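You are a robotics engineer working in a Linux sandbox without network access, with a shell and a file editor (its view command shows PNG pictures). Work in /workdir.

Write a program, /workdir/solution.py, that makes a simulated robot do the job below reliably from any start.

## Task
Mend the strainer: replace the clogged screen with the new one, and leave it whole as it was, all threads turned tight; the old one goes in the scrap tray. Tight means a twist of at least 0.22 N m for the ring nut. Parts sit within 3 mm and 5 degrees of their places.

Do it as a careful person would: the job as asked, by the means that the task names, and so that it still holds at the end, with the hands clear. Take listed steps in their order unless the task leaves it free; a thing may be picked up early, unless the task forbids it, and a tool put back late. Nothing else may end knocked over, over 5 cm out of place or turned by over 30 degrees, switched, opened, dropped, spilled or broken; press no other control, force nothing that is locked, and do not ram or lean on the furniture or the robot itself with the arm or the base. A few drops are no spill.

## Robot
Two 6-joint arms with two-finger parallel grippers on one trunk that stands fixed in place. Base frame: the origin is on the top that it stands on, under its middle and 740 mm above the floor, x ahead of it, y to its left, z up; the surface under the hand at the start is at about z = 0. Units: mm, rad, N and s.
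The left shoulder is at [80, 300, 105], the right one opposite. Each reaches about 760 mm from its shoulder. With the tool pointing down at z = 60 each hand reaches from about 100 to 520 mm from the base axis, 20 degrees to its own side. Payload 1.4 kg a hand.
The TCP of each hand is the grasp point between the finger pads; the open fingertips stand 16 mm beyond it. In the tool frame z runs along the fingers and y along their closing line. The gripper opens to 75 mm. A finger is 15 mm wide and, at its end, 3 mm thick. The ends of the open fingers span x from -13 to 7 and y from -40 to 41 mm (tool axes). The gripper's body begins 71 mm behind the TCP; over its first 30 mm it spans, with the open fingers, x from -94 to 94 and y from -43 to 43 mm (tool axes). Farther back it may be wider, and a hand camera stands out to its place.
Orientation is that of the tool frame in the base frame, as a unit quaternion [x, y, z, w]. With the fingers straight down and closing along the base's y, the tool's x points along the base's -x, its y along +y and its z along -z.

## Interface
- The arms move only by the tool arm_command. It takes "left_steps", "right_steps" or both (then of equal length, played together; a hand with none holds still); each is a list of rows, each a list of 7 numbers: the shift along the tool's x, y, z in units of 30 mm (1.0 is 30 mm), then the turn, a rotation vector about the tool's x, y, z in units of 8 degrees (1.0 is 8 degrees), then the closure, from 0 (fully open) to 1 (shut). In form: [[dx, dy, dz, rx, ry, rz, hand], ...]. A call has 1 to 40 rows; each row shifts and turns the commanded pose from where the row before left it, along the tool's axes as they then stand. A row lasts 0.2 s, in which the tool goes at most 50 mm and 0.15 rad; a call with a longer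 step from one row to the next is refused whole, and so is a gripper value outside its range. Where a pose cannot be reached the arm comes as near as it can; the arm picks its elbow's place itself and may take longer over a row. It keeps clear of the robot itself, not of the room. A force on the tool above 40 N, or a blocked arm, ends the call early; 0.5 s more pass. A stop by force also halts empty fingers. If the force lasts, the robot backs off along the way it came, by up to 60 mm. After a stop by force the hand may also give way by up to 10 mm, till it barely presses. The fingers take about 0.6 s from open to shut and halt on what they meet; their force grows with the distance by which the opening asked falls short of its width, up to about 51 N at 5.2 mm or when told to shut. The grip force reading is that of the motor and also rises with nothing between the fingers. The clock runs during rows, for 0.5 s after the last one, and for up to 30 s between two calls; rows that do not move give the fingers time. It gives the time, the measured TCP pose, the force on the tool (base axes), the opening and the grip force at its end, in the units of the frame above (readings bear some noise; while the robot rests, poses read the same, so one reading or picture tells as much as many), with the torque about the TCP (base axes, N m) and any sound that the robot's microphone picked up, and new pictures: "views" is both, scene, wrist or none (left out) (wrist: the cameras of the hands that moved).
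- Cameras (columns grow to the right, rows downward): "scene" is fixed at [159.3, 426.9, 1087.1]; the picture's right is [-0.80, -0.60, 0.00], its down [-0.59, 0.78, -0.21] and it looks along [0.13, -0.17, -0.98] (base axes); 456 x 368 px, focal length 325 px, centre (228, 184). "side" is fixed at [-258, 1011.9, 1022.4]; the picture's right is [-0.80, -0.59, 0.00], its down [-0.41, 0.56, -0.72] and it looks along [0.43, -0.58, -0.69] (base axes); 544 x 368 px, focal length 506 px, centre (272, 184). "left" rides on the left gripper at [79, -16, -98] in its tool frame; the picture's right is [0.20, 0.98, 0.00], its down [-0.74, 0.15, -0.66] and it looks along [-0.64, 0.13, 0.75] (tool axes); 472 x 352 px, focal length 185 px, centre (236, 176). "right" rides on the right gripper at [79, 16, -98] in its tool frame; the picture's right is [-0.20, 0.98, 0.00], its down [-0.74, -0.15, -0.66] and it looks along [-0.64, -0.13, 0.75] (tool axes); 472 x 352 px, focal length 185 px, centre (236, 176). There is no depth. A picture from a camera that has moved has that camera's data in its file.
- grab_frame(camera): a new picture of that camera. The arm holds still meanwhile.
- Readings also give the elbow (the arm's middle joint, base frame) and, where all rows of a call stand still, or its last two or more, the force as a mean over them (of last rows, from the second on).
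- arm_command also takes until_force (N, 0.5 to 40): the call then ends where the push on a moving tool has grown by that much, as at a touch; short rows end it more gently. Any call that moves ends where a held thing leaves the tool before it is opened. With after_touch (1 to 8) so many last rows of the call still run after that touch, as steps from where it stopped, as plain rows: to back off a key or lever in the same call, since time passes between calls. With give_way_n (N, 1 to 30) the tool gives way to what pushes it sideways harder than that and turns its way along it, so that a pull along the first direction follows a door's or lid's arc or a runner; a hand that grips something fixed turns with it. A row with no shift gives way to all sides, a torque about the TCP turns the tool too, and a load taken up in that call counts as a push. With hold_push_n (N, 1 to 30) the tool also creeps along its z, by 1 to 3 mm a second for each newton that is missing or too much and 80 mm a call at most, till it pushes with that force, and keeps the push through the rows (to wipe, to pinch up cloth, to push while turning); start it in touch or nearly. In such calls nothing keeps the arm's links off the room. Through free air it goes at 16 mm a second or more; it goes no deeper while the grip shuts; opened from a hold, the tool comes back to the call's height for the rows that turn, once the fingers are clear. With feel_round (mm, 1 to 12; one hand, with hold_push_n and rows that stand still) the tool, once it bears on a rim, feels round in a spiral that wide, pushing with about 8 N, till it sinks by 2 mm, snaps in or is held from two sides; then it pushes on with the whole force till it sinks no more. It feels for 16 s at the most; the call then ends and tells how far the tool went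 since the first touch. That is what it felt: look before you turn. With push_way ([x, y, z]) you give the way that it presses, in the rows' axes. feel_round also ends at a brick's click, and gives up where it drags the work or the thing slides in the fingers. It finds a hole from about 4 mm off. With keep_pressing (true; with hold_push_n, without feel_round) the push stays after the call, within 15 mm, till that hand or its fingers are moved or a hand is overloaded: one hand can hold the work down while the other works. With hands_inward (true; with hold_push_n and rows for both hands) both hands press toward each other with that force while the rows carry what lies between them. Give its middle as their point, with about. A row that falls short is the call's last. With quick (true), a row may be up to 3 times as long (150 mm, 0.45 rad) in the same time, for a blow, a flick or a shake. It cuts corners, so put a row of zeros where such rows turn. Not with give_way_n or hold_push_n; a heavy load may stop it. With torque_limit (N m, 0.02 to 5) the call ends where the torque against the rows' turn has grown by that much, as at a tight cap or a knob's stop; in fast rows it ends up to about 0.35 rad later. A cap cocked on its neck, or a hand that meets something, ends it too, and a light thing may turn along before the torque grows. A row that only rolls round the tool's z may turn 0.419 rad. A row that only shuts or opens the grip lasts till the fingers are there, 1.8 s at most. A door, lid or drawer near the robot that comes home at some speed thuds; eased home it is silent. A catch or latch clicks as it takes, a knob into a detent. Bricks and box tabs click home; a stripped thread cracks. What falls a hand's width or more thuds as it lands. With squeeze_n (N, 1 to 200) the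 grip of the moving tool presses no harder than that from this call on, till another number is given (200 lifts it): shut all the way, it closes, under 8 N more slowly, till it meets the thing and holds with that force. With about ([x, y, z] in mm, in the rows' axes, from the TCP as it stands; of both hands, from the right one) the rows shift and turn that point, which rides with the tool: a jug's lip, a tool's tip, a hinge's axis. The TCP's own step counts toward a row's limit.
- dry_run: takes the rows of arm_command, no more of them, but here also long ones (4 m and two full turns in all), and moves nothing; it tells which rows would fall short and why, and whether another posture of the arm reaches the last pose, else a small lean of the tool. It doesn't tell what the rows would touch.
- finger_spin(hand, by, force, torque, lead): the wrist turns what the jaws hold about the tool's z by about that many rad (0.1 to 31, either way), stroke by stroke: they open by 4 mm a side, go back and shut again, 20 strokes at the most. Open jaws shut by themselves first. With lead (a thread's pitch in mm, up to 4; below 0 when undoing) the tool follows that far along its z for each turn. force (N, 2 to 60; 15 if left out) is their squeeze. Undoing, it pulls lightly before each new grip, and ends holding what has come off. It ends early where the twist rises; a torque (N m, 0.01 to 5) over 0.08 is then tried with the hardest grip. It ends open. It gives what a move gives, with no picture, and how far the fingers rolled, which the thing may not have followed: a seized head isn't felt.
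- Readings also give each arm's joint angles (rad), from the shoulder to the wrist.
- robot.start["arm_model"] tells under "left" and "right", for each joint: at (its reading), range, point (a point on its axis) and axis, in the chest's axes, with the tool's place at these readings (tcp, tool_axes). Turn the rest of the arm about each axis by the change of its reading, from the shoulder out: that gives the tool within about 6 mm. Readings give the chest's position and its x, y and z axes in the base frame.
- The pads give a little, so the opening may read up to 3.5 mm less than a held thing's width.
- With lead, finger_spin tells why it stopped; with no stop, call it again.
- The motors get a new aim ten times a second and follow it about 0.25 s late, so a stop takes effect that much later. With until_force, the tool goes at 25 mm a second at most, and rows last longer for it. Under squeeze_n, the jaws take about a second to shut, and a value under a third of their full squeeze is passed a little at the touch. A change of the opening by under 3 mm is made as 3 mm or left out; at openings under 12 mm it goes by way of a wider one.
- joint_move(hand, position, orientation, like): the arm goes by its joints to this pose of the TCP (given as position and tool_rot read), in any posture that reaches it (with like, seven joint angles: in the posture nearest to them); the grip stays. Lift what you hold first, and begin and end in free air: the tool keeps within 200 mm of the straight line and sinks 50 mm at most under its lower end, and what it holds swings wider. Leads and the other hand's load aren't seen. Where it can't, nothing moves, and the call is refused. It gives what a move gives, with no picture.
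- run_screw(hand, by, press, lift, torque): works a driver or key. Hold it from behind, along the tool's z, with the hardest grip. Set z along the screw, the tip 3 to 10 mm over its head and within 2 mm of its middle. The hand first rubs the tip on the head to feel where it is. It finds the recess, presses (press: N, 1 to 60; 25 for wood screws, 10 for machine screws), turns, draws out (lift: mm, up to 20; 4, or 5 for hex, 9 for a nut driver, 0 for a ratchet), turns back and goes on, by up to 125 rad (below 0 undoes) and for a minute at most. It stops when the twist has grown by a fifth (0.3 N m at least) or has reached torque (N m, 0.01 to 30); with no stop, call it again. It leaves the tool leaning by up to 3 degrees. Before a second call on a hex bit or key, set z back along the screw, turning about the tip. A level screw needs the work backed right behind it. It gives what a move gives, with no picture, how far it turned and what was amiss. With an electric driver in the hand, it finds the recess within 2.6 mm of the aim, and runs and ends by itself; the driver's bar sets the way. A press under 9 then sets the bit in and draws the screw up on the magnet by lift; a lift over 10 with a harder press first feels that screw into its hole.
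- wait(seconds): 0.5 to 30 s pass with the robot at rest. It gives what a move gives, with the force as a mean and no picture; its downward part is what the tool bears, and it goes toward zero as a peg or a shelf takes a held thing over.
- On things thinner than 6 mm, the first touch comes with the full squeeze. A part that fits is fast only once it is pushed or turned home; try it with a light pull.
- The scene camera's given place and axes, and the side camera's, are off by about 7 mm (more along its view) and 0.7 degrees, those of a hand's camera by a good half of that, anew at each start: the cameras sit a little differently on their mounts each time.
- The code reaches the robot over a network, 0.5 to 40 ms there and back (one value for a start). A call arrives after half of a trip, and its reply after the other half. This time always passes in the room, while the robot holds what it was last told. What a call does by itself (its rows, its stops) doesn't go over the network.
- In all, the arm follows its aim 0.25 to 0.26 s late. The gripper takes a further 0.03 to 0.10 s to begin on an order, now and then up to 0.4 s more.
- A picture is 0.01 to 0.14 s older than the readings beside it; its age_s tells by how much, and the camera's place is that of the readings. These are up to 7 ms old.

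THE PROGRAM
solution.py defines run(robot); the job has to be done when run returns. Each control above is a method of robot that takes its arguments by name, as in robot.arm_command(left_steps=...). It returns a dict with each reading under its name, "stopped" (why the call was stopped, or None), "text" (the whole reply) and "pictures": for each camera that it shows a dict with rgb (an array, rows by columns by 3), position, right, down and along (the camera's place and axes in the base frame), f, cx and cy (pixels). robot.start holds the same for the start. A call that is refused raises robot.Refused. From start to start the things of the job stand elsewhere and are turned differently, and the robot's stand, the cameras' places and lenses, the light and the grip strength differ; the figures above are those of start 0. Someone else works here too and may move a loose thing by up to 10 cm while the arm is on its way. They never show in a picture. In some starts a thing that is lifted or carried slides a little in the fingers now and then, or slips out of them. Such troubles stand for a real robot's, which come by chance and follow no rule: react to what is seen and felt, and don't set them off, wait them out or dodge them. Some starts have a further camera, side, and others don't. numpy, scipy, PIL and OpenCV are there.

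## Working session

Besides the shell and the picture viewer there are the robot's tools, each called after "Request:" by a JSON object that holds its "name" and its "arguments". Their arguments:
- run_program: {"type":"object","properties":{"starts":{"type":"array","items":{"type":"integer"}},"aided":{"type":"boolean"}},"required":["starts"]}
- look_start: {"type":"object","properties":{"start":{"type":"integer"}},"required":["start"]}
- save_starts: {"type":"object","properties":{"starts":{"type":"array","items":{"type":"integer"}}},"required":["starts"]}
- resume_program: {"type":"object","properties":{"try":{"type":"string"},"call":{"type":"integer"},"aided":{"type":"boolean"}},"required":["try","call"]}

Start 0 reads:
clock: 0.0
left_position: [396.9, 296.4, 116.5]
left_tool_rot: [0.0, 1.0, -0.002, -0.007]
left_force: [0.0, 0.0, 0.2]
left_ft_torque: [-0.01, -0.04, 0.01]
left_finger_gap: 74.9
left_finger_force: 0.0
left_joint angles: [0.007, 0.44, 0.0, 1.321, 1.395, 1.567, 0.007]
left_elbow: [191.8, 299.0, 344.0]
right_position: [396.7, -296.8, 122.0]
right_tool_rot: [0.0, 1.0, 0.002, -0.012]
right_force: [0.3, -0.4, -0.1]
right_ft_torque: [-0.01, 0.0, 0.01]
right_finger_gap: 74.9
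right_finger_force: 0.1
right_joint angles: [0.007, 0.452, 0.0, 1.286, 1.428, 1.567, 0.007]
right_elbow: [195.0, -298.8, 343.2]
chest position: [-0.0, -0.0, 105.0]
chest axes: [[1.0, 0.0, 0.0], [0.0, 1.0, 0.0], [0.0, 0.0, 1.0]]
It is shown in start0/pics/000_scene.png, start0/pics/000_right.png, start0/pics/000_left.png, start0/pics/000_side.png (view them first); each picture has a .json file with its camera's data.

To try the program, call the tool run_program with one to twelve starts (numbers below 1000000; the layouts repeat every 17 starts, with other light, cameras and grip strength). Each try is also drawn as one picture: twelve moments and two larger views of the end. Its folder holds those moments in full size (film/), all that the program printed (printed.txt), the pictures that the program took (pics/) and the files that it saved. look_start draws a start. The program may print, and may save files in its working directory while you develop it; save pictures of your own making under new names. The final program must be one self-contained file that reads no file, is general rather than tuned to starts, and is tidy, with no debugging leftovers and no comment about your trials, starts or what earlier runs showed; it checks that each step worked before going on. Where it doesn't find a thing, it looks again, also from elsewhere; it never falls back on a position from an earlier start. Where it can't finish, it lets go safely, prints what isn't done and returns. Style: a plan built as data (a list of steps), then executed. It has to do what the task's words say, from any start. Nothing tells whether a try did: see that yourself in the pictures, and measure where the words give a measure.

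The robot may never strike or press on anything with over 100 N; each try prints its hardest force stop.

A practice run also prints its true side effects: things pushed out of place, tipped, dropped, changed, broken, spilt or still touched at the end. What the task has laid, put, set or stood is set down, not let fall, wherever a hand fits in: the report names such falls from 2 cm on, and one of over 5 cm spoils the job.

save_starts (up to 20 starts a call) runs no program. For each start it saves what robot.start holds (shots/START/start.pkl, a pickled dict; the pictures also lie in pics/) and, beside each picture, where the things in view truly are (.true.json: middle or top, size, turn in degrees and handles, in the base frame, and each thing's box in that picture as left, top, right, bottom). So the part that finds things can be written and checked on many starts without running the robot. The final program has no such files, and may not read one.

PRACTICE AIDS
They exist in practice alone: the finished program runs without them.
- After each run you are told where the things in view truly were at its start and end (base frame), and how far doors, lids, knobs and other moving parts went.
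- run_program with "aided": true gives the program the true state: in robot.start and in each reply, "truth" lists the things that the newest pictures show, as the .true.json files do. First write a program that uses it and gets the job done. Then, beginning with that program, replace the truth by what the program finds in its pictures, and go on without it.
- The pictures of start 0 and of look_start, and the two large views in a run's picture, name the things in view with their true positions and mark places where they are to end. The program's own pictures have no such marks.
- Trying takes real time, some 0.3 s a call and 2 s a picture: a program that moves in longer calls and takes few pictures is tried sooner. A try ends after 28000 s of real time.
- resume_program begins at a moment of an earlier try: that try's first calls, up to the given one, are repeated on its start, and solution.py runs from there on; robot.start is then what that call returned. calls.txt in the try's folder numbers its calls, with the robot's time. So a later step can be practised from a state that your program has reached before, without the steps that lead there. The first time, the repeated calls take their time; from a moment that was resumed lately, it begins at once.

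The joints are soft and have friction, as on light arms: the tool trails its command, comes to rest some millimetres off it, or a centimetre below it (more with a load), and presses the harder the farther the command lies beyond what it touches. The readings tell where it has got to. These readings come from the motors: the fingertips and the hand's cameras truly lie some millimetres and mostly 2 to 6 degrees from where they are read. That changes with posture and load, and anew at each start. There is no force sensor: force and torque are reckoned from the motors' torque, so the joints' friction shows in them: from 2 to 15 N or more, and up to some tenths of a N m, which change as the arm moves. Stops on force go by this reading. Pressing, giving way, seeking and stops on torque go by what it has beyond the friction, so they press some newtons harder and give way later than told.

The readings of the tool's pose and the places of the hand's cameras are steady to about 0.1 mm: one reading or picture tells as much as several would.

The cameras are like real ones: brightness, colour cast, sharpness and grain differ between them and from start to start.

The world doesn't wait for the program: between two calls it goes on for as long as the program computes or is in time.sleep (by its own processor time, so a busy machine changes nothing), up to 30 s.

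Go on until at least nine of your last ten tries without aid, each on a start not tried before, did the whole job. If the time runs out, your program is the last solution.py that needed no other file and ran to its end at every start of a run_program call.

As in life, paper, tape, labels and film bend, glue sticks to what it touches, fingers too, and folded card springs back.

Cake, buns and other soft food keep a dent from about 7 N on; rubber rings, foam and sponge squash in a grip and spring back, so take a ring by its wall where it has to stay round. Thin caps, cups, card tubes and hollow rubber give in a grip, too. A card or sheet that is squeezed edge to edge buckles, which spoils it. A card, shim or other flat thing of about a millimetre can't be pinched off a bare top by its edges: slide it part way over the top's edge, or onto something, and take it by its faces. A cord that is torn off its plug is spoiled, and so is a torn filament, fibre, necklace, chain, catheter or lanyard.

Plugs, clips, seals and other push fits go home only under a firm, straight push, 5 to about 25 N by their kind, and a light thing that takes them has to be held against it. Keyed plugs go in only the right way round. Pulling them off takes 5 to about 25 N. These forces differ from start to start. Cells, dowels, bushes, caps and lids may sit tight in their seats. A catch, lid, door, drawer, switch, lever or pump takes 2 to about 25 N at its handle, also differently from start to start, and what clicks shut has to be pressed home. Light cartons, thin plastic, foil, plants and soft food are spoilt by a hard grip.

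```bash
cd /workdir; ls -laR . | head -50; cat start0/pics/*.json
```

```text
.:
total 16
drwxr-xr-x  4 agent agent 4096 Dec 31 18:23 .
drwxr-xr-x 22 root  root  4096 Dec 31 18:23 ..
drwxr-xr-x  2 agent agent 4096 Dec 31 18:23 pics
drwxr-xr-x  3 agent agent 4096 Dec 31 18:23 start0

./pics:
total 8
drwxr-xr-x 2 agent agent 4096 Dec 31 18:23 .
drwxr-xr-x 4 agent agent 4096 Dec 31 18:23 ..

./start0:
total 12
drwxr-xr-x 3 agent agent 4096 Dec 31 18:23 .
drwxr-xr-x 4 agent agent 4096 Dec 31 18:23 ..
drwxr-xr-x 2 agent agent 4096 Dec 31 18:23 pics

./start0/pics:
total 1044
drwxr-xr-x 2 agent agent   4096 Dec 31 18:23 .
drwxr-xr-x 3 agent agent   4096 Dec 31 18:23 ..
-rw-r--r-- 1 agent agent    196 Jan  1  1970 000_left.json
-rw-r--r-- 1 agent agent 256358 Jan  1  1970 000_left.png
-rw-r--r-- 1 agent agent    197 Jan  1  1970 000_right.json
-rw-r--r-- 1 agent agent 216389 Jan  1  1970 000_right.png
-rw-r--r-- 1 agent agent    197 Jan  1  1970 000_scene.json
-rw-r--r-- 1 agent agent 264407 Jan  1  1970 000_scene.png
-rw-r--r-- 1 agent agent    199 Jan  1  1970 000_side.json
-rw-r--r-- 1 agent agent 301778 Jan  1  1970 000_side.png
{"position": [318.8, 280.0, 215.8], "right": [-0.2034, 0.9791, -0.0003], "down": [0.7485, 0.1557, 0.6446], "along": [0.6311, 0.1308, -0.7645], "f": 184.8, "cx": 236.0, "cy": 176.0, "age_s": 0.024}{"position": [320.4, -281.3, 221.6], "right": [0.2036, 0.9791, -0.0013], "down": [0.7549, -0.1561, 0.637], "along": [0.6234, -0.1307, -0.7708], "f": 184.8, "cx": 236.0, "cy": 176.0, "age_s": 0.047}{"position": [159.3, 426.9, 1087.1], "right": [-0.7968, -0.6042, 0.0], "down": [-0.5904, 0.7786, -0.2124], "along": [0.1284, -0.1693, -0.9772], "f": 325.1, "cx": 228.0, "cy": 184.0, "age_s": 0.037}{"position": [-258.0, 1011.9, 1022.4], "right": [-0.8044, -0.5941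, 0.0], "down": [-0.4112, 0.5568, -0.7218], "along": [0.4288, -0.5806, -0.6921], "f": 505.5, "cx": 272.0, "cy": 184.0, "age_s": 0.023}
```

View /workdir/start0/pics/000_scene.png

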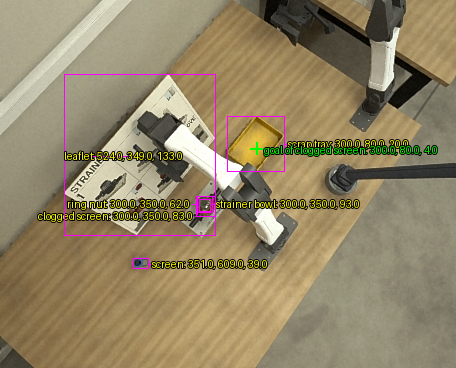

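View /workdir/start0/pics/000_side.png

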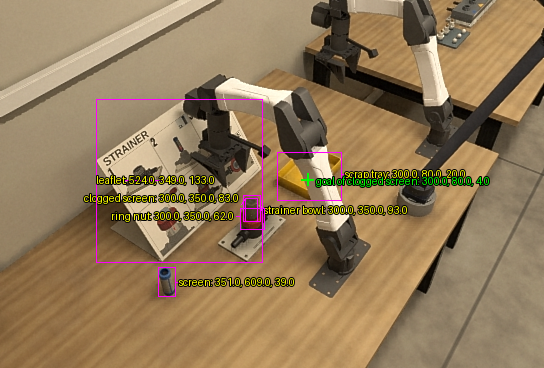

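View /workdir/start0/pics/000_left.png

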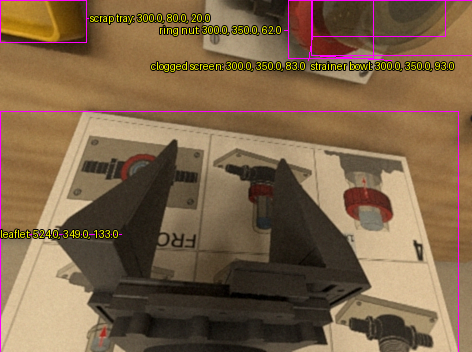

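View /workdir/start0/pics/000_right.png

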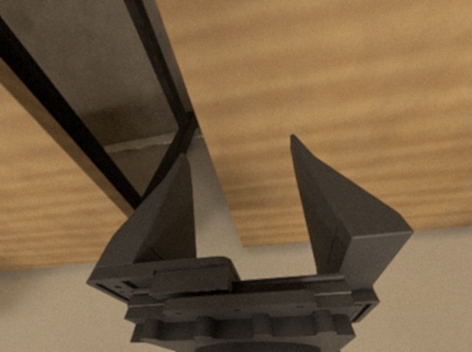

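Request:
{"name": "save_starts", "arguments": {"starts": [0,1,2,3,4,5,6,7,8,9,10,11,12,13,14,15,16]}}

```text
shots/0: start.pkl, pics/000_scene.true.json, pics/000_right.true.json, pics/000_left.true.json, pics/000_side.true.json
shots/1: start.pkl, pics/000_scene.true.json, pics/000_right.true.json, pics/000_left.true.json, pics/000_side.true.json
shots/2: start.pkl, pics/000_scene.true.json, pics/000_right.true.json, pics/000_left.true.json, pics/000_side.true.json
shots/3: start.pkl, pics/000_scene.true.json, pics/000_right.true.json, pics/000_left.true.json, pics/000_side.true.json
shots/4: start.pkl, pics/000_scene.true.json, pics/000_right.true.json, pics/000_left.true.json, pics/000_side.true.json
shots/5: start.pkl, pics/000_scene.true.json, pics/000_right.true.json, pics/000_left.true.json, pics/000_side.true.json
shots/6: start.pkl, pics/000_scene.true.json, pics/000_right.true.json, pics/000_left.true.json, pics/000_side.true.json
shots/7: start.pkl, pics/000_scene.true.json, pics/000_right.true.json, pics/000_left.true.json, pics/000_side.true.json
shots/8: start.pkl, pics/000_scene.true.json, pics/000_right.true.json, pics/000_left.true.json, pics/000_side.true.json
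shots/9: start.pkl, pics/000_scene.true.json, pics/000_right.true.json, pics/000_left.true.json, pics/000_side.true.json
shots/10: start.pkl, pics/000_scene.true.json, pics/000_right.true.json, pics/000_left.true.json, pics/000_side.true.json
shots/11: start.pkl, pics/000_scene.true.json, pics/000_right.true.json, pics/000_left.true.json, pics/000_side.true.json
shots/12: start.pkl, pics/000_scene.true.json, pics/000_right.true.json, pics/000_left.true.json, pics/000_side.true.json
shots/13: start.pkl, pics/000_scene.true.json, pics/000_right.true.json, pics/000_left.true.json, pics/000_side.true.json
shots/14: start.pkl, pics/000_scene.true.json, pics/000_right.true.json, pics/000_left.true.json, pics/000_side.true.json
shots/15: start.pkl, pics/000_scene.true.json, pics/000_right.true.json, pics/000_left.true.json, pics/000_side.true.json
shots/16: start.pkl, pics/000_scene.true.json, pics/000_right.true.json, pics/000_left.true.json, pics/000_side.true.json
```

```bash
cd /workdir; nproc; free -g; python3 -V; python3 -c "import cv2, scipy, numpy; print(cv2.__version__, scipy.__version__, numpy.__version__)"; pip list 2>/dev/null
```

```text
2
               total        used        free      shared  buff/cache   available
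Mem:               3           0           3           0           0           3
Swap:              0           0           0
Python 3.13.15
4.12.0 1.16.1 2.3.5
```

```bash
cd /workdir; ls shots/0 shots/0/pics; cat shots/0/pics/000_scene.true.json; echo; python3 -c "
import pickle
d=pickle.load(open('shots/0/start.pkl','rb'))
for k,v in d.items():
    if k=='pictures':
        for c,p in v.items(): print(c,{a:(b if a!='rgb' else b.shape) for a,b in p.items()})
    else: print(k,repr(v))
"
```

```text
shots/0:
pics
start.pkl

shots/0/pics:
000_left.json
000_left.png
000_left.true.json
000_right.json
000_right.png
000_right.true.json
000_scene.json
000_scene.png
000_scene.true.json
000_side.json
000_side.png
000_side.true.json
{"time_s": 0.0, "things": [{"name": "screen", "centre": [351.0, 609.0, 39.0], "size": [28.0, 28.0, 78.0], "yaw": 78.0, "tilt": 0, "foot_top_z": [0.0, 78.0], "box": [133, 258, 148, 268]}, {"name": "strainer bowl", "centre": [300.0, 350.0, 93.0], "size": [48.0, 48.0, 70.0], "yaw": -90.0, "tilt": 0, "foot_top_z": [58.0, 129.0], "box": [197, 196, 212, 212]}, {"name": "ring nut", "centre": [300.0, 350.0, 62.0], "size": [58.0, 58.0, 20.0], "yaw": -90.0, "tilt": 0, "foot_top_z": [52.0, 72.0], "box": [196, 196, 215, 216]}, {"name": "clogged screen", "centre": [300.0, 350.0, 83.0], "size": [28.0, 28.0, 78.0], "yaw": -90.0, "tilt": 0, "foot_top_z": [44.0, 122.0], "box": [199, 199, 210, 211]}, {"name": "scrap tray", "top": [300.0, 80.0, 4.0], "size": [158.0, 108.0], "yaw": -90.0}, {"name": "leaflet", "centre": [524.0, 349.0, 133.0], "size": [420.0, 193.0, 265.0], "yaw": -89.0, "tilt": 0, "foot_top_z": [0.0, 265.0], "box": [64, 74, 215, 235]}, {"name": "scrap tray", "centre": [300.0, 80.0, 20.0], "size": [170.0, 120.0, 40.0], "yaw": -90.0, "tilt": 0, "foot_top_z":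 [0.0, 40.0], "box": [227, 116, 284, 171]}]}
stopped None
text 'clock: 0.0\nleft_position: [396.9, 296.4, 116.5]\nleft_tool_rot: [0.0, 1.0, -0.002, -0.007]\nleft_force: [0.0, 0.0, 0.2]\nleft_ft_torque: [-0.01, -0.04, 0.01]\nleft_finger_gap: 74.9\nleft_finger_force: 0.0\nleft_joint angles: [0.007, 0.44, 0.0, 1.321, 1.395, 1.567, 0.007]\nleft_elbow: [191.8, 299.0, 344.0]\nright_position: [396.7, -296.8, 122.0]\nright_tool_rot: [0.0, 1.0, 0.002, -0.012]\nright_force: [0.3, -0.4, -0.1]\nright_ft_torque: [-0.01, 0.0, 0.01]\nright_finger_gap: 74.9\nright_finger_force: 0.1\nright_joint angles: [0.007, 0.452, 0.0, 1.286, 1.428, 1.567, 0.007]\nright_elbow: [195.0, -298.8, 343.2]\nchest position: [-0.0, -0.0, 105.0]\nchest axes: [[1.0, 0.0, 0.0], [0.0, 1.0, 0.0], [0.0, 0.0, 1.0]]'
clock 0.0
left_position [396.9, 296.4, 116.5]
left_tool_rot [0.0, 1.0, -0.002, -0.007]
left_force [0.0, 0.0, 0.2]
left_ft_torque [-0.01, -0.04, 0.01]
left_finger_gap 74.9
left_finger_force 0.0
left_joint angles [0.007, 0.44, 0.0, 1.321, 1.395, 1.567, 0.007]
left_elbow [191.8, 299.0, 344.0]
right_position [396.7, -296.8, 122.0]
right_tool_rot [0.0, 1.0, 0.002, -0.012]
right_force [0.3, -0.4, -0.1]
right_ft_torque [-0.01, 0.0, 0.01]
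right_finger_gap 74.9
right_finger_force 0.1
right_joint angles [0.007, 0.452, 0.0, 1.286, 1.428, 1.567, 0.007]
right_elbow [195.0, -298.8, 343.2]
chest position [-0.0, -0.0, 105.0]
chest axes [[1.0, 0.0, 0.0], [0.0, 1.0, 0.0], [0.0, 0.0, 1.0]]
scene {'position': array([ 159.3,  426.9, 1087.1]), 'right': array([-0.7968, -0.6042,  0.    ]), 'down': array([-0.5904,  0.7786, -0.2124]), 'along': array([ 0.1284, -0.1693, -0.9772]), 'f': 325.1, 'cx': 228.0, 'cy': 184.0, 'age_s': 0.037, 'rgb': (368, 456, 3)}
right {'position': array([ 320.4, -281.3,  221.6]), 'right': array([ 0.2036,  0.9791, -0.0013]), 'down': array([ 0.7549, -0.1561,  0.637 ]), 'along': array([ 0.6234, -0.1307, -0.7708]), 'f': 184.8, 'cx': 236.0, 'cy': 176.0, 'age_s': 0.047, 'rgb': (352, 472, 3)}
left {'position': array([318.8, 280. , 215.8]), 'right': array([-2.034e-01,  9.791e-01, -3.000e-04]), 'down': array([0.7485, 0.1557, 0.6446]), 'along': array([ 0.6311,  0.1308, -0.7645]), 'f': 184.8, 'cx': 236.0, 'cy': 176.0, 'age_s': 0.024, 'rgb': (352, 472, 3)}
side {'position': array([-258. , 1011.9, 1022.4]), 'right': array([-0.8044, -0.5941,  0.    ]), 'down': array([-0.4112,  0.5568, -0.7218]), 'along': array([ 0.4288, -0.5806, -0.6921]), 'f': 505.5, 'cx': 272.0, 'cy': 184.0, 'age_s': 0.023, 'rgb': (368, 544, 3)}
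arm_model {'left': {'at': [0.00698, 0.44017, 0.00017, 1.32174, 1.39452, 1.56661, 0.0075], 'range': [[-2.58309, 3.01942], [-1.53589, 2.05949], [0.0, 0.0], [0.03491, 3.05433], [-1.53589, 1.53589], [0.03491, 3.10669], [-2.05949, 2.05949]], 'point': [[60.0, 300.0, -40.9], [80.0, 299.8, 0.0], [80.0, 299.8, 0.0], [192.5, 299.0, 238.9], [444.4, 297.3, 251.3], [482.8, 297.0, 176.7], [442.8, 297.2, 142.0]], 'axis': [[0.0, 0.0, -1.0], [0.007, 1.0, 0.0], [0.0, 0.0, 0.0], [0.007, 1.0, 0.0], [0.007, 1.0, 0.0], [0.9999, -0.007, -0.0147], [0.0147, 0.004, 0.9999]], 'slides': [False, False, False, False, False, False, False], 'tcp': [396.9, 296.6, 11.6], 'tool_axes': [[-0.9999, -0.0004, 0.0147], [-0.0005, 1.0, -0.004], [-0.0147, -0.004, -0.9999]]}, 'right': {'at': [0.00681, 0.45117, 0.0, 1.28683, 1.42803, 1.56678, 0.00733], 'range': [[-2.58309, 3.01942], [-1.53589, 2.05949], [0.0, 0.0], [0.03491, 3.05433], [-1.53589, 1.53589], [0.03491, 3.10669], [-2.05949, 2.05949]], 'point': [[60.0, -300.0, -40.9], [80.0, -299.8, 0.0], [80.0, -299.8, 0.0], [195.1, -299.1, 237.6], [446.7, -297.3, 256.0], [484.4, -297.1, 181.1], [444.0, -297.2, 146.7]], 'axis': [[0.0, 0.0, 1.0], [-0.0068, 1.0, 0.0], [0.0, 0.0, 0.0], [-0.0068, 1.0, 0.0], [-0.0068, 1.0, 0.0], [-0.9997, -0.0068, 0.0245], [-0.0245, 0.0039, -0.9997]], 'slides': [False, False, False, False, False, False, False], 'tcp': [396.8, -296.7, 16.9], 'tool_axes': [[-0.9997, 0.0005, 0.0245], [0.0006, 1.0, 0.0039], [-0.0245, 0.0039, -0.9997]]}}
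```

```bash
cd /workdir; python3 -c "
import pickle,json,numpy as np
for s in range(17):
    d=pickle.load(open(f'shots/{s}/start.pkl','rb'))
    t=json.load(open(f'shots/{s}/pics/000_scene.true.json'))
    print(s, list(d['pictures']), d['left_position'], d['right_position'])
    p=d['pictures']['scene']; print('   ',p['position'],p['along'],p['f'],p['rgb'].shape, d['pictures']['left']['f'], d['pictures']['left']['rgb'].shape)
    for o in (t if isinstance(t,list) else t['things']): print('     ',{k:v for k,v in o.items() if k not in ('box',)})
"
```

```text
0 ['scene', 'right', 'left', 'side'] [396.9, 296.4, 116.5] [396.7, -296.8, 122.0]
    [ 159.3  426.9 1087.1] [ 0.1284 -0.1693 -0.9772] 325.1 (368, 456, 3) 184.8 (352, 472, 3)
      {'name': 'screen', 'centre': [351.0, 609.0, 39.0], 'size': [28.0, 28.0, 78.0], 'yaw': 78.0, 'tilt': 0, 'foot_top_z': [0.0, 78.0]}
      {'name': 'strainer bowl', 'centre': [300.0, 350.0, 93.0], 'size': [48.0, 48.0, 70.0], 'yaw': -90.0, 'tilt': 0, 'foot_top_z': [58.0, 129.0]}
      {'name': 'ring nut', 'centre': [300.0, 350.0, 62.0], 'size': [58.0, 58.0, 20.0], 'yaw': -90.0, 'tilt': 0, 'foot_top_z': [52.0, 72.0]}
      {'name': 'clogged screen', 'centre': [300.0, 350.0, 83.0], 'size': [28.0, 28.0, 78.0], 'yaw': -90.0, 'tilt': 0, 'foot_top_z': [44.0, 122.0]}
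      {'name': 'scrap tray', 'top': [300.0, 80.0, 4.0], 'size': [158.0, 108.0], 'yaw': -90.0}
      {'name': 'leaflet', 'centre': [524.0, 349.0, 133.0], 'size': [420.0, 193.0, 265.0], 'yaw': -89.0, 'tilt': 0, 'foot_top_z': [0.0, 265.0]}
      {'name': 'scrap tray', 'centre': [300.0, 80.0, 20.0], 'size': [170.0, 120.0, 40.0], 'yaw': -90.0, 'tilt': 0, 'foot_top_z': [0.0, 40.0]}
1 ['scene', 'right', 'left', 'side'] [397.2, 296.4, 117.2] [397.0, -296.2, 122.1]
    [ 419.4  399.8 1355.9] [-0.1374 -0.171  -0.9756] 505.5 (368, 456, 3) 184.8 (352, 472, 3)
      {'name': 'screen', 'centre': [258.0, 465.0, 39.0], 'size': [28.0, 28.0, 78.0], 'yaw': -41.0, 'tilt': 0, 'foot_top_z': [0.0, 78.0]}
      {'name': 'strainer bowl', 'centre': [300.0, 350.0, 93.0], 'size': [48.0, 48.0, 70.0], 'yaw': -90.0, 'tilt': 0, 'foot_top_z': [58.0, 129.0]}
      {'name': 'ring nut', 'centre': [300.0, 350.0, 62.0], 'size': [58.0, 58.0, 20.0], 'yaw': -90.0, 'tilt': 0, 'foot_top_z': [52.0, 72.0]}
      {'name': 'clogged screen', 'centre': [300.0, 350.0, 83.0], 'size': [28.0, 28.0, 78.0], 'yaw': -90.0, 'tilt': 0, 'foot_top_z': [44.0, 122.0]}
      {'name': 'scrap tray', 'top': [300.0, 80.0, 4.0], 'size': [158.0, 108.0], 'yaw': -90.0}
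      {'name': 'leaflet', 'centre': [572.0, 245.0, 133.0], 'size': [420.0, 193.0, 265.0], 'yaw': -81.0, 'tilt': 0, 'foot_top_z': [0.0, 265.0]}
      {'name': 'scrap tray', 'centre': [300.0, 80.0, 20.0], 'size': [170.0, 120.0, 40.0], 'yaw': -90.0, 'tilt': 0, 'foot_top_z': [0.0, 40.0]}
2 ['scene', 'right', 'left', 'side'] [398.0, 296.2, 111.7] [398.1, -296.0, 121.2]
    [-23.2 -40.2 952.6] [ 0.2953  0.0631 -0.9533] 446.3 (368, 456, 3) 184.8 (352, 472, 3)
      {'name': 'screen', 'centre': [285.0, 219.0, 39.0], 'size': [28.0, 28.0, 78.0], 'yaw': -17.0, 'tilt': 0, 'foot_top_z': [0.0, 78.0]}
      {'name': 'strainer bowl', 'centre': [250.0, 50.0, 93.0], 'size': [48.0, 48.0, 70.0], 'yaw': -90.0, 'tilt': 0, 'foot_top_z': [58.0, 129.0]}
      {'name': 'ring nut', 'centre': [250.0, 50.0, 62.0], 'size': [58.0, 58.0, 20.0], 'yaw': -90.0, 'tilt': 0, 'foot_top_z': [52.0, 72.0]}
      {'name': 'clogged screen', 'centre': [250.0, 50.0, 83.0], 'size': [28.0, 28.0, 78.0], 'yaw': -90.0, 'tilt': 0, 'foot_top_z': [44.0, 122.0]}
      {'name': 'scrap tray', 'top': [250.0, -220.0, 4.0], 'size': [158.0, 108.0], 'yaw': -90.0}
      {'name': 'scrap tray', 'centre': [250.0, -220.0, 20.0], 'size': [170.0, 120.0, 40.0], 'yaw': -90.0, 'tilt': 0, 'foot_top_z': [0.0, 40.0]}
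      {'name': 'leaflet', 'centre': [554.0, 55.0, 133.0], 'size': [420.0, 193.0, 265.0], 'yaw': -94.0, 'tilt': 0, 'foot_top_z': [0.0, 265.0]}
3 ['scene', 'right', 'left', 'side'] [398.6, 296.2, 112.0] [393.3, -297.2, 125.4]
    [  52.4 -165.5  929.4] [ 0.2574  0.1666 -0.9518] 442.1 (368, 456, 3) 184.8 (352, 472, 3)
      {'name': 'screen', 'centre': [365.0, 133.0, 39.0], 'size': [28.0, 28.0, 78.0], 'yaw': 100.0, 'tilt': 0, 'foot_top_z': [0.0, 78.0]}
      {'name': 'strainer bowl', 'centre': [300.0, 100.0, 93.0], 'size': [48.0, 48.0, 70.0], 'yaw': -90.0, 'tilt': 0, 'foot_top_z': [58.0, 129.0]}
      {'name': 'ring nut', 'centre': [300.0, 100.0, 62.0], 'size': [58.0, 58.0, 20.0], 'yaw': -90.0, 'tilt': 0, 'foot_top_z': [52.0, 72.0]}
      {'name': 'clogged screen', 'centre': [300.0, 100.0, 83.0], 'size': [28.0, 28.0, 78.0], 'yaw': -90.0, 'tilt': 0, 'foot_top_z': [44.0, 122.0]}
      {'name': 'scrap tray', 'top': [300.0, -170.0, 4.0], 'size': [158.0, 108.0], 'yaw': -90.0}
      {'name': 'scrap tray', 'centre': [300.0, -170.0, 20.0], 'size': [170.0, 120.0, 40.0], 'yaw': -90.0, 'tilt': 0, 'foot_top_z': [0.0, 40.0]}
      {'name': 'leaflet', 'centre': [551.0, 41.0, 133.0], 'size': [420.0, 193.0, 265.0], 'yaw': -88.0, 'tilt': 0, 'foot_top_z': [0.0, 265.0]}
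4 ['scene', 'right', 'left', 'side'] [393.4, 296.3, 122.6] [397.9, -299.7, 126.6]
    [-101.4   15.8  943. ] [ 0.3687 -0.005  -0.9295] 505.5 (368, 456, 3) 184.8 (352, 472, 3)
      {'name': 'screen', 'centre': [246.0, 191.0, 39.0], 'size': [28.0, 28.0, 78.0], 'yaw': -163.0, 'tilt': 0, 'foot_top_z': [0.0, 78.0]}
      {'name': 'strainer bowl', 'centre': [250.0, 50.0, 93.0], 'size': [48.0, 48.0, 70.0], 'yaw': -90.0, 'tilt': 0, 'foot_top_z': [58.0, 129.0]}
      {'name': 'ring nut', 'centre': [250.0, 50.0, 62.0], 'size': [58.0, 58.0, 20.0], 'yaw': -90.0, 'tilt': 0, 'foot_top_z': [52.0, 72.0]}
      {'name': 'clogged screen', 'centre': [250.0, 50.0, 83.0], 'size': [28.0, 28.0, 78.0], 'yaw': -90.0, 'tilt': 0, 'foot_top_z': [44.0, 122.0]}
      {'name': 'scrap tray', 'top': [250.0, -220.0, 4.0], 'size': [158.0, 108.0], 'yaw': -90.0}
      {'name': 'scrap tray', 'centre': [250.0, -220.0, 20.0], 'size': [170.0, 120.0, 40.0], 'yaw': -90.0, 'tilt': 0, 'foot_top_z': [0.0, 40.0]}
      {'name': 'leaflet', 'centre': [479.0, -21.0, 133.0], 'size': [420.0, 193.0, 265.0], 'yaw': -99.0, 'tilt': 0, 'foot_top_z': [0.0, 265.0]}
5 ['scene', 'right', 'left', 'side'] [397.0, 296.3, 116.4] [396.1, -296.2, 121.6]
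    [ 207.2   73.6 1020. ] [ 0.0638 -0.0842 -0.9944] 424.9 (368, 456, 3) 184.8 (352, 472, 3)
      {'name': 'screen', 'centre': [228.0, 156.0, 39.0], 'size': [28.0, 28.0, 78.0], 'yaw': 127.0, 'tilt': 0, 'foot_top_z': [0.0, 78.0]}
      {'name': 'strainer bowl', 'centre': [350.0, 50.0, 93.0], 'size': [48.0, 48.0, 70.0], 'yaw': -90.0, 'tilt': 0, 'foot_top_z': [58.0, 129.0]}
      {'name': 'ring nut', 'centre': [350.0, 50.0, 62.0], 'size': [58.0, 58.0, 20.0], 'yaw': -90.0, 'tilt': 0, 'foot_top_z': [52.0, 72.0]}
      {'name': 'clogged screen', 'centre': [350.0, 50.0, 83.0], 'size': [28.0, 28.0, 78.0], 'yaw': -90.0, 'tilt': 0, 'foot_top_z': [44.0, 122.0]}
      {'name': 'scrap tray', 'top': [350.0, -220.0, 4.0], 'size': [158.0, 108.0], 'yaw': -90.0}
      {'name': 'scrap tray', 'centre': [350.0, -220.0, 20.0], 'size': [170.0, 120.0, 40.0], 'yaw': -90.0, 'tilt': 0, 'foot_top_z': [0.0, 40.0]}
      {'name': 'leaflet', 'centre': [578.0, 77.0, 133.0], 'size': [420.0, 193.0, 265.0], 'yaw': -82.0, 'tilt': 0, 'foot_top_z': [0.0, 265.0]}
6 ['scene', 'right', 'left', 'side'] [304.5, 296.7, 131.7] [396.9, -296.7, 126.7]
    [ 225.9  -70.1 1113.2] [-0.0161  0.1855 -0.9825] 327.4 (368, 456, 3) 184.8 (352, 472, 3)
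      {'name': 'screen', 'centre': [302.0, 438.0, 39.0], 'size': [28.0, 28.0, 78.0], 'yaw': 49.0, 'tilt': 0, 'foot_top_z': [0.0, 78.0]}
      {'name': 'strainer bowl', 'centre': [250.0, 300.0, 93.0], 'size': [48.0, 48.0, 70.0], 'yaw': -90.0, 'tilt': 0, 'foot_top_z': [58.0, 129.0]}
      {'name': 'ring nut', 'centre': [250.0, 300.0, 62.0], 'size': [58.0, 58.0, 20.0], 'yaw': -90.0, 'tilt': 0, 'foot_top_z': [52.0, 72.0]}
      {'name': 'clogged screen', 'centre': [250.0, 300.0, 83.0], 'size': [28.0, 28.0, 78.0], 'yaw': -90.0, 'tilt': 0, 'foot_top_z': [44.0, 122.0]}
      {'name': 'scrap tray', 'top': [250.0, 30.0, 4.0], 'size': [158.0, 108.0], 'yaw': -90.0}
      {'name': 'leaflet', 'centre': [482.0, 403.0, 133.0], 'size': [420.0, 193.0, 265.0], 'yaw': -101.0, 'tilt': 0, 'foot_top_z': [0.0, 265.0]}
      {'name': 'scrap tray', 'centre': [250.0, 30.0, 20.0], 'size': [170.0, 120.0, 40.0], 'yaw': -90.0, 'tilt': 0, 'foot_top_z': [0.0, 40.0]}
7 ['scene', 'right', 'left', 'side'] [397.1, 296.4, 125.6] [398.0, -296.2, 121.9]
    [ 413.6  172.4 1071.1] [-0.1547 -0.0296 -0.9875] 383.5 (368, 456, 3) 184.8 (352, 472, 3)
      {'name': 'screen', 'centre': [265.0, 469.0, 39.0], 'size': [28.0, 28.0, 78.0], 'yaw': -157.0, 'tilt': 0, 'foot_top_z': [0.0, 78.0]}
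      {'name': 'strainer bowl', 'centre': [300.0, 200.0, 93.0], 'size': [48.0, 48.0, 70.0], 'yaw': -90.0, 'tilt': 0, 'foot_top_z': [58.0, 129.0]}
      {'name': 'ring nut', 'centre': [300.0, 200.0, 62.0], 'size': [58.0, 58.0, 20.0], 'yaw': -90.0, 'tilt': 0, 'foot_top_z': [52.0, 72.0]}
      {'name': 'clogged screen', 'centre': [300.0, 200.0, 83.0], 'size': [28.0, 28.0, 78.0], 'yaw': -90.0, 'tilt': 0, 'foot_top_z': [44.0, 122.0]}
      {'name': 'scrap tray', 'top': [300.0, -70.0, 4.0], 'size': [158.0, 108.0], 'yaw': -90.0}
      {'name': 'leaflet', 'centre': [582.0, 228.0, 133.0], 'size': [420.0, 193.0, 265.0], 'yaw': -92.0, 'tilt': 0, 'foot_top_z': [0.0, 265.0]}
      {'name': 'scrap tray', 'centre': [300.0, -70.0, 20.0], 'size': [170.0, 120.0, 40.0], 'yaw': -90.0, 'tilt': 0, 'foot_top_z': [0.0, 40.0]}
8 ['scene', 'right', 'left', 'side'] [396.2, 296.4, 120.8] [237.4, -460.1, 127.7]
    [ 270.2  100.  1116.2] [-0.0307 -0.0332 -0.999 ] 390.5 (368, 456, 3) 184.8 (352, 472, 3)
      {'name': 'screen', 'centre': [375.0, 291.0, 39.0], 'size': [28.0, 28.0, 78.0], 'yaw': -64.0, 'tilt': 0, 'foot_top_z': [0.0, 78.0]}
      {'name': 'strainer bowl', 'centre': [354.0, 71.0, 93.0], 'size': [48.0, 48.0, 70.0], 'yaw': -135.0, 'tilt': 0, 'foot_top_z': [58.0, 129.0]}
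      {'name': 'ring nut', 'centre': [354.0, 71.0, 62.0], 'size': [58.0, 58.0, 20.0], 'yaw': -135.0, 'tilt': 0, 'foot_top_z': [52.0, 72.0]}
      {'name': 'clogged screen', 'centre': [354.0, 71.0, 83.0], 'size': [28.0, 28.0, 78.0], 'yaw': -135.0, 'tilt': 0, 'foot_top_z': [44.0, 122.0]}
      {'name': 'scrap tray', 'top': [163.0, -120.0, 4.0], 'size': [158.0, 108.0], 'yaw': -135.0}
      {'name': 'scrap tray', 'centre': [163.0, -120.0, 20.0], 'size': [170.0, 120.0, 40.0], 'yaw': -135.0, 'tilt': 0, 'foot_top_z': [0.0, 40.0]}
      {'name': 'leaflet', 'centre': [507.0, -135.0, 133.0], 'size': [420.0, 193.0, 265.0], 'yaw': -148.0, 'tilt': 0, 'foot_top_z': [0.0, 265.0]}
9 ['scene', 'right', 'left', 'side'] [395.2, 296.7, 120.4] [396.0, -296.4, 121.9]
    [   3.7  118.6 1011.9] [ 0.1661 -0.0505 -0.9848] 371.3 (368, 456, 3) 184.8 (352, 472, 3)
      {'name': 'screen', 'centre': [101.0, 146.0, 39.0], 'size': [28.0, 28.0, 78.0], 'yaw': -59.0, 'tilt': 0, 'foot_top_z': [0.0, 78.0]}
      {'name': 'strainer bowl', 'centre': [300.0, 100.0, 93.0], 'size': [48.0, 48.0, 70.0], 'yaw': -90.0, 'tilt': 0, 'foot_top_z': [58.0, 129.0]}
      {'name': 'ring nut', 'centre': [300.0, 100.0, 62.0], 'size': [58.0, 58.0, 20.0], 'yaw': -90.0, 'tilt': 0, 'foot_top_z': [52.0, 72.0]}
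      {'name': 'clogged screen', 'centre': [300.0, 100.0, 83.0], 'size': [28.0, 28.0, 78.0], 'yaw': -90.0, 'tilt': 0, 'foot_top_z': [44.0, 122.0]}
      {'name': 'scrap tray', 'top': [300.0, -170.0, 4.0], 'size': [158.0, 108.0], 'yaw': -90.0}
      {'name': 'scrap tray', 'centre': [300.0, -170.0, 20.0], 'size': [170.0, 120.0, 40.0], 'yaw': -90.0, 'tilt': 0, 'foot_top_z': [0.0, 40.0]}
      {'name': 'leaflet', 'centre': [526.0, 62.0, 133.0], 'size': [420.0, 193.0, 265.0], 'yaw': -91.0, 'tilt': 0, 'foot_top_z': [0.0, 265.0]}
10 ['scene', 'right', 'left', 'side'] [396.2, 296.4, 116.2] [396.3, -296.5, 121.7]
    [  52.4   -3.1 1033.5] [ 0.2097 -0.0014 -0.9778] 470.7 (368, 456, 3) 184.8 (352, 472, 3)
      {'name': 'screen', 'centre': [225.0, 97.0, 39.0], 'size': [28.0, 28.0, 78.0], 'yaw': 178.0, 'tilt': 0, 'foot_top_z': [0.0, 78.0]}
      {'name': 'strainer bowl', 'centre': [350.0, 150.0, 93.0], 'size': [48.0, 48.0, 70.0], 'yaw': -90.0, 'tilt': 0, 'foot_top_z': [58.0, 129.0]}
      {'name': 'ring nut', 'centre': [350.0, 150.0, 62.0], 'size': [58.0, 58.0, 20.0], 'yaw': -90.0, 'tilt': 0, 'foot_top_z': [52.0, 72.0]}
      {'name': 'clogged screen', 'centre': [350.0, 150.0, 83.0], 'size': [28.0, 28.0, 78.0], 'yaw': -90.0, 'tilt': 0, 'foot_top_z': [44.0, 122.0]}
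      {'name': 'scrap tray', 'top': [350.0, -120.0, 4.0], 'size': [158.0, 108.0], 'yaw': -90.0}
      {'name': 'leaflet', 'centre': [535.0, 266.0, 133.0], 'size': [420.0, 193.0, 265.0], 'yaw': -78.0, 'tilt': 0, 'foot_top_z': [0.0, 265.0]}
      {'name': 'scrap tray', 'centre': [350.0, -120.0, 20.0], 'size': [170.0, 120.0, 40.0], 'yaw': -90.0, 'tilt': 0, 'foot_top_z': [0.0, 40.0]}
11 ['scene', 'right', 'left', 'side'] [397.7, 296.2, 108.9] [398.8, -296.1, 121.7]
    [-13.8  77.3 997.8] [ 0.2099 -0.0758 -0.9748] 396.6 (368, 456, 3) 184.8 (352, 472, 3)
      {'name': 'screen', 'centre': [178.0, 168.0, 39.0], 'size': [28.0, 28.0, 78.0], 'yaw': 115.0, 'tilt': 0, 'foot_top_z': [0.0, 78.0]}
      {'name': 'strainer bowl', 'centre': [350.0, 50.0, 93.0], 'size': [48.0, 48.0, 70.0], 'yaw': -90.0, 'tilt': 0, 'foot_top_z': [58.0, 129.0]}
      {'name': 'ring nut', 'centre': [350.0, 50.0, 62.0], 'size': [58.0, 58.0, 20.0], 'yaw': -90.0, 'tilt': 0, 'foot_top_z': [52.0, 72.0]}
      {'name': 'clogged screen', 'centre': [350.0, 50.0, 83.0], 'size': [28.0, 28.0, 78.0], 'yaw': -90.0, 'tilt': 0, 'foot_top_z': [44.0, 122.0]}
      {'name': 'scrap tray', 'top': [350.0, -220.0, 4.0], 'size': [158.0, 108.0], 'yaw': -90.0}
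      {'name': 'scrap tray', 'centre': [350.0, -220.0, 20.0], 'size': [170.0, 120.0, 40.0], 'yaw': -90.0, 'tilt': 0, 'foot_top_z': [0.0, 40.0]}
      {'name': 'leaflet', 'centre': [568.0, -38.0, 133.0], 'size': [420.0, 193.0, 265.0], 'yaw': -102.0, 'tilt': 0, 'foot_top_z': [0.0, 265.0]}
12 ['scene', 'right', 'left', 'side'] [396.5, 296.5, 116.6] [396.6, -296.1, 122.1]
    [-6.000e-01 -6.960e+01  9.956e+02] [ 0.3028  0.058  -0.9513] 505.5 (368, 456, 3) 184.8 (352, 472, 3)
      {'name': 'screen', 'centre': [235.0, 153.0, 39.0], 'size': [28.0, 28.0, 78.0], 'yaw': -179.0, 'tilt': 0, 'foot_top_z': [0.0, 78.0]}
      {'name': 'strainer bowl', 'centre': [350.0, 50.0, 93.0], 'size': [48.0, 48.0, 70.0], 'yaw': -90.0, 'tilt': 0, 'foot_top_z': [58.0, 129.0]}
      {'name': 'ring nut', 'centre': [350.0, 50.0, 62.0], 'size': [58.0, 58.0, 20.0], 'yaw': -90.0, 'tilt': 0, 'foot_top_z': [52.0, 72.0]}
      {'name': 'clogged screen', 'centre': [350.0, 50.0, 83.0], 'size': [28.0, 28.0, 78.0], 'yaw': -90.0, 'tilt': 0, 'foot_top_z': [44.0, 122.0]}
      {'name': 'scrap tray', 'top': [350.0, -220.0, 4.0], 'size': [158.0, 108.0], 'yaw': -90.0}
      {'name': 'scrap tray', 'centre': [350.0, -220.0, 20.0], 'size': [170.0, 120.0, 40.0], 'yaw': -90.0, 'tilt': 0, 'foot_top_z': [0.0, 40.0]}
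      {'name': 'leaflet', 'centre': [567.0, 59.0, 133.0], 'size': [420.0, 193.0, 265.0], 'yaw': -90.0, 'tilt': 0, 'foot_top_z': [0.0, 265.0]}
13 ['scene', 'right', 'left', 'side'] [304.9, 296.5, 128.3] [396.1, -296.6, 122.4]
    [  45.8 -203.1 1027.9] [ 0.074   0.3573 -0.9311] 505.5 (368, 456, 3) 184.8 (352, 472, 3)
      {'name': 'screen', 'centre': [216.0, 383.0, 39.0], 'size': [28.0, 28.0, 78.0], 'yaw': -86.0, 'tilt': 0, 'foot_top_z': [0.0, 78.0]}
      {'name': 'strainer bowl', 'centre': [200.0, 200.0, 93.0], 'size': [48.0, 48.0, 70.0], 'yaw': -90.0, 'tilt': 0, 'foot_top_z': [58.0, 129.0]}
      {'name': 'ring nut', 'centre': [200.0, 200.0, 62.0], 'size': [58.0, 58.0, 20.0], 'yaw': -90.0, 'tilt': 0, 'foot_top_z': [52.0, 72.0]}
      {'name': 'clogged screen', 'centre': [200.0, 200.0, 83.0], 'size': [28.0, 28.0, 78.0], 'yaw': -90.0, 'tilt': 0, 'foot_top_z': [44.0, 122.0]}
      {'name': 'scrap tray', 'top': [200.0, -70.0, 4.0], 'size': [158.0, 108.0], 'yaw': -90.0}
      {'name': 'leaflet', 'centre': [450.0, 302.0, 133.0], 'size': [420.0, 193.0, 265.0], 'yaw': -95.0, 'tilt': 0, 'foot_top_z': [0.0, 265.0]}
      {'name': 'scrap tray', 'centre': [200.0, -70.0, 20.0], 'size': [170.0, 120.0, 40.0], 'yaw': -90.0, 'tilt': 0, 'foot_top_z': [0.0, 40.0]}
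14 ['scene', 'right', 'left', 'side'] [396.2, 296.7, 117.7] [396.4, -296.6, 121.6]
    [ 410.8  389.6 1050.8] [-0.1889 -0.0806 -0.9787] 481.3 (368, 456, 3) 184.8 (352, 472, 3)
      {'name': 'screen', 'centre': [281.0, 480.0, 39.0], 'size': [28.0, 28.0, 78.0], 'yaw': -62.0, 'tilt': 0, 'foot_top_z': [0.0, 78.0]}
      {'name': 'strainer bowl', 'centre': [300.0, 350.0, 93.0], 'size': [48.0, 48.0, 70.0], 'yaw': -90.0, 'tilt': 0, 'foot_top_z': [58.0, 129.0]}
      {'name': 'ring nut', 'centre': [300.0, 350.0, 62.0], 'size': [58.0, 58.0, 20.0], 'yaw': -90.0, 'tilt': 0, 'foot_top_z': [52.0, 72.0]}
      {'name': 'clogged screen', 'centre': [300.0, 350.0, 83.0], 'size': [28.0, 28.0, 78.0], 'yaw': -90.0, 'tilt': 0, 'foot_top_z': [44.0, 122.0]}
      {'name': 'scrap tray', 'top': [300.0, 80.0, 4.0], 'size': [158.0, 108.0], 'yaw': -90.0}
      {'name': 'leaflet', 'centre': [565.0, 243.0, 133.0], 'size': [420.0, 193.0, 265.0], 'yaw': -99.0, 'tilt': 0, 'foot_top_z': [0.0, 265.0]}
      {'name': 'scrap tray', 'centre': [300.0, 80.0, 20.0], 'size': [170.0, 120.0, 40.0], 'yaw': -90.0, 'tilt': 0, 'foot_top_z': [0.0, 40.0]}
15 ['scene', 'right', 'left', 'side'] [397.0, 296.7, 116.6] [396.7, -296.3, 121.9]
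    [-138.4   60.4 1014.3] [ 0.3114 -0.0301 -0.9498] 505.5 (368, 456, 3) 184.8 (352, 472, 3)
      {'name': 'screen', 'centre': [151.0, 190.0, 39.0], 'size': [28.0, 28.0, 78.0], 'yaw': 90.0, 'tilt': 0, 'foot_top_z': [0.0, 78.0]}
      {'name': 'strainer bowl', 'centre': [300.0, 100.0, 93.0], 'size': [48.0, 48.0, 70.0], 'yaw': -90.0, 'tilt': 0, 'foot_top_z': [58.0, 129.0]}
      {'name': 'ring nut', 'centre': [300.0, 100.0, 62.0], 'size': [58.0, 58.0, 20.0], 'yaw': -90.0, 'tilt': 0, 'foot_top_z': [52.0, 72.0]}
      {'name': 'clogged screen', 'centre': [300.0, 100.0, 83.0], 'size': [28.0, 28.0, 78.0], 'yaw': -90.0, 'tilt': 0, 'foot_top_z': [44.0, 122.0]}
      {'name': 'scrap tray', 'top': [300.0, -170.0, 4.0], 'size': [158.0, 108.0], 'yaw': -90.0}
      {'name': 'scrap tray', 'centre': [300.0, -170.0, 20.0], 'size': [170.0, 120.0, 40.0], 'yaw': -90.0, 'tilt': 0, 'foot_top_z': [0.0, 40.0]}
      {'name': 'leaflet', 'centre': [542.0, 148.0, 133.0], 'size': [420.0, 193.0, 265.0], 'yaw': -106.0, 'tilt': 0, 'foot_top_z': [0.0, 265.0]}
16 ['scene', 'right', 'left', 'side'] [396.8, 296.6, 117.4] [397.0, -296.4, 121.8]
    [ 129.7  552.4 1400.2] [ 0.1148 -0.2807 -0.9529] 480.5 (368, 456, 3) 184.8 (352, 472, 3)
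      {'name': 'screen', 'centre': [343.0, 569.0, 39.0], 'size': [28.0, 28.0, 78.0], 'yaw': -174.0, 'tilt': 0, 'foot_top_z': [0.0, 78.0]}
      {'name': 'strainer bowl', 'centre': [300.0, 350.0, 93.0], 'size': [48.0, 48.0, 70.0], 'yaw': -90.0, 'tilt': 0, 'foot_top_z': [58.0, 129.0]}
      {'name': 'ring nut', 'centre': [300.0, 350.0, 62.0], 'size': [58.0, 58.0, 20.0], 'yaw': -90.0, 'tilt': 0, 'foot_top_z': [52.0, 72.0]}
      {'name': 'clogged screen', 'centre': [300.0, 350.0, 83.0], 'size': [28.0, 28.0, 78.0], 'yaw': -90.0, 'tilt': 0, 'foot_top_z': [44.0, 122.0]}
      {'name': 'scrap tray', 'top': [300.0, 80.0, 4.0], 'size': [158.0, 108.0], 'yaw': -90.0}
      {'name': 'leaflet', 'centre': [507.0, 456.0, 133.0], 'size': [420.0, 193.0, 265.0], 'yaw': -81.0, 'tilt': 0, 'foot_top_z': [0.0, 265.0]}
      {'name': 'scrap tray', 'centre': [300.0, 80.0, 20.0], 'size': [170.0, 120.0, 40.0], 'yaw': -90.0, 'tilt': 0, 'foot_top_z': [0.0, 40.0]}
```

```bash
cd /workdir; mkdir -p view; python3 -c "
import cv2,numpy as np
for cam in ['scene','side','left']:
  for g,ss in enumerate([range(0,9),range(9,17)]):
    ims=[]
    for s in ss:
        im=cv2.imread(f'shots/{s}/pics/000_{cam}.png')
        cv2.putText(im,str(s),(5,20),0,0.7,(0,0,255),2)
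        ims.append(im)
    while len(ims)<9: ims.append(np.zeros_like(ims[0]))
    M=np.vstack([np.hstack(ims[i*3:i*3+3]) for i in range(3)])
    cv2.imwrite(f'view/m_{cam}_{g}.png',M)
"
```

```text
(no output)
```

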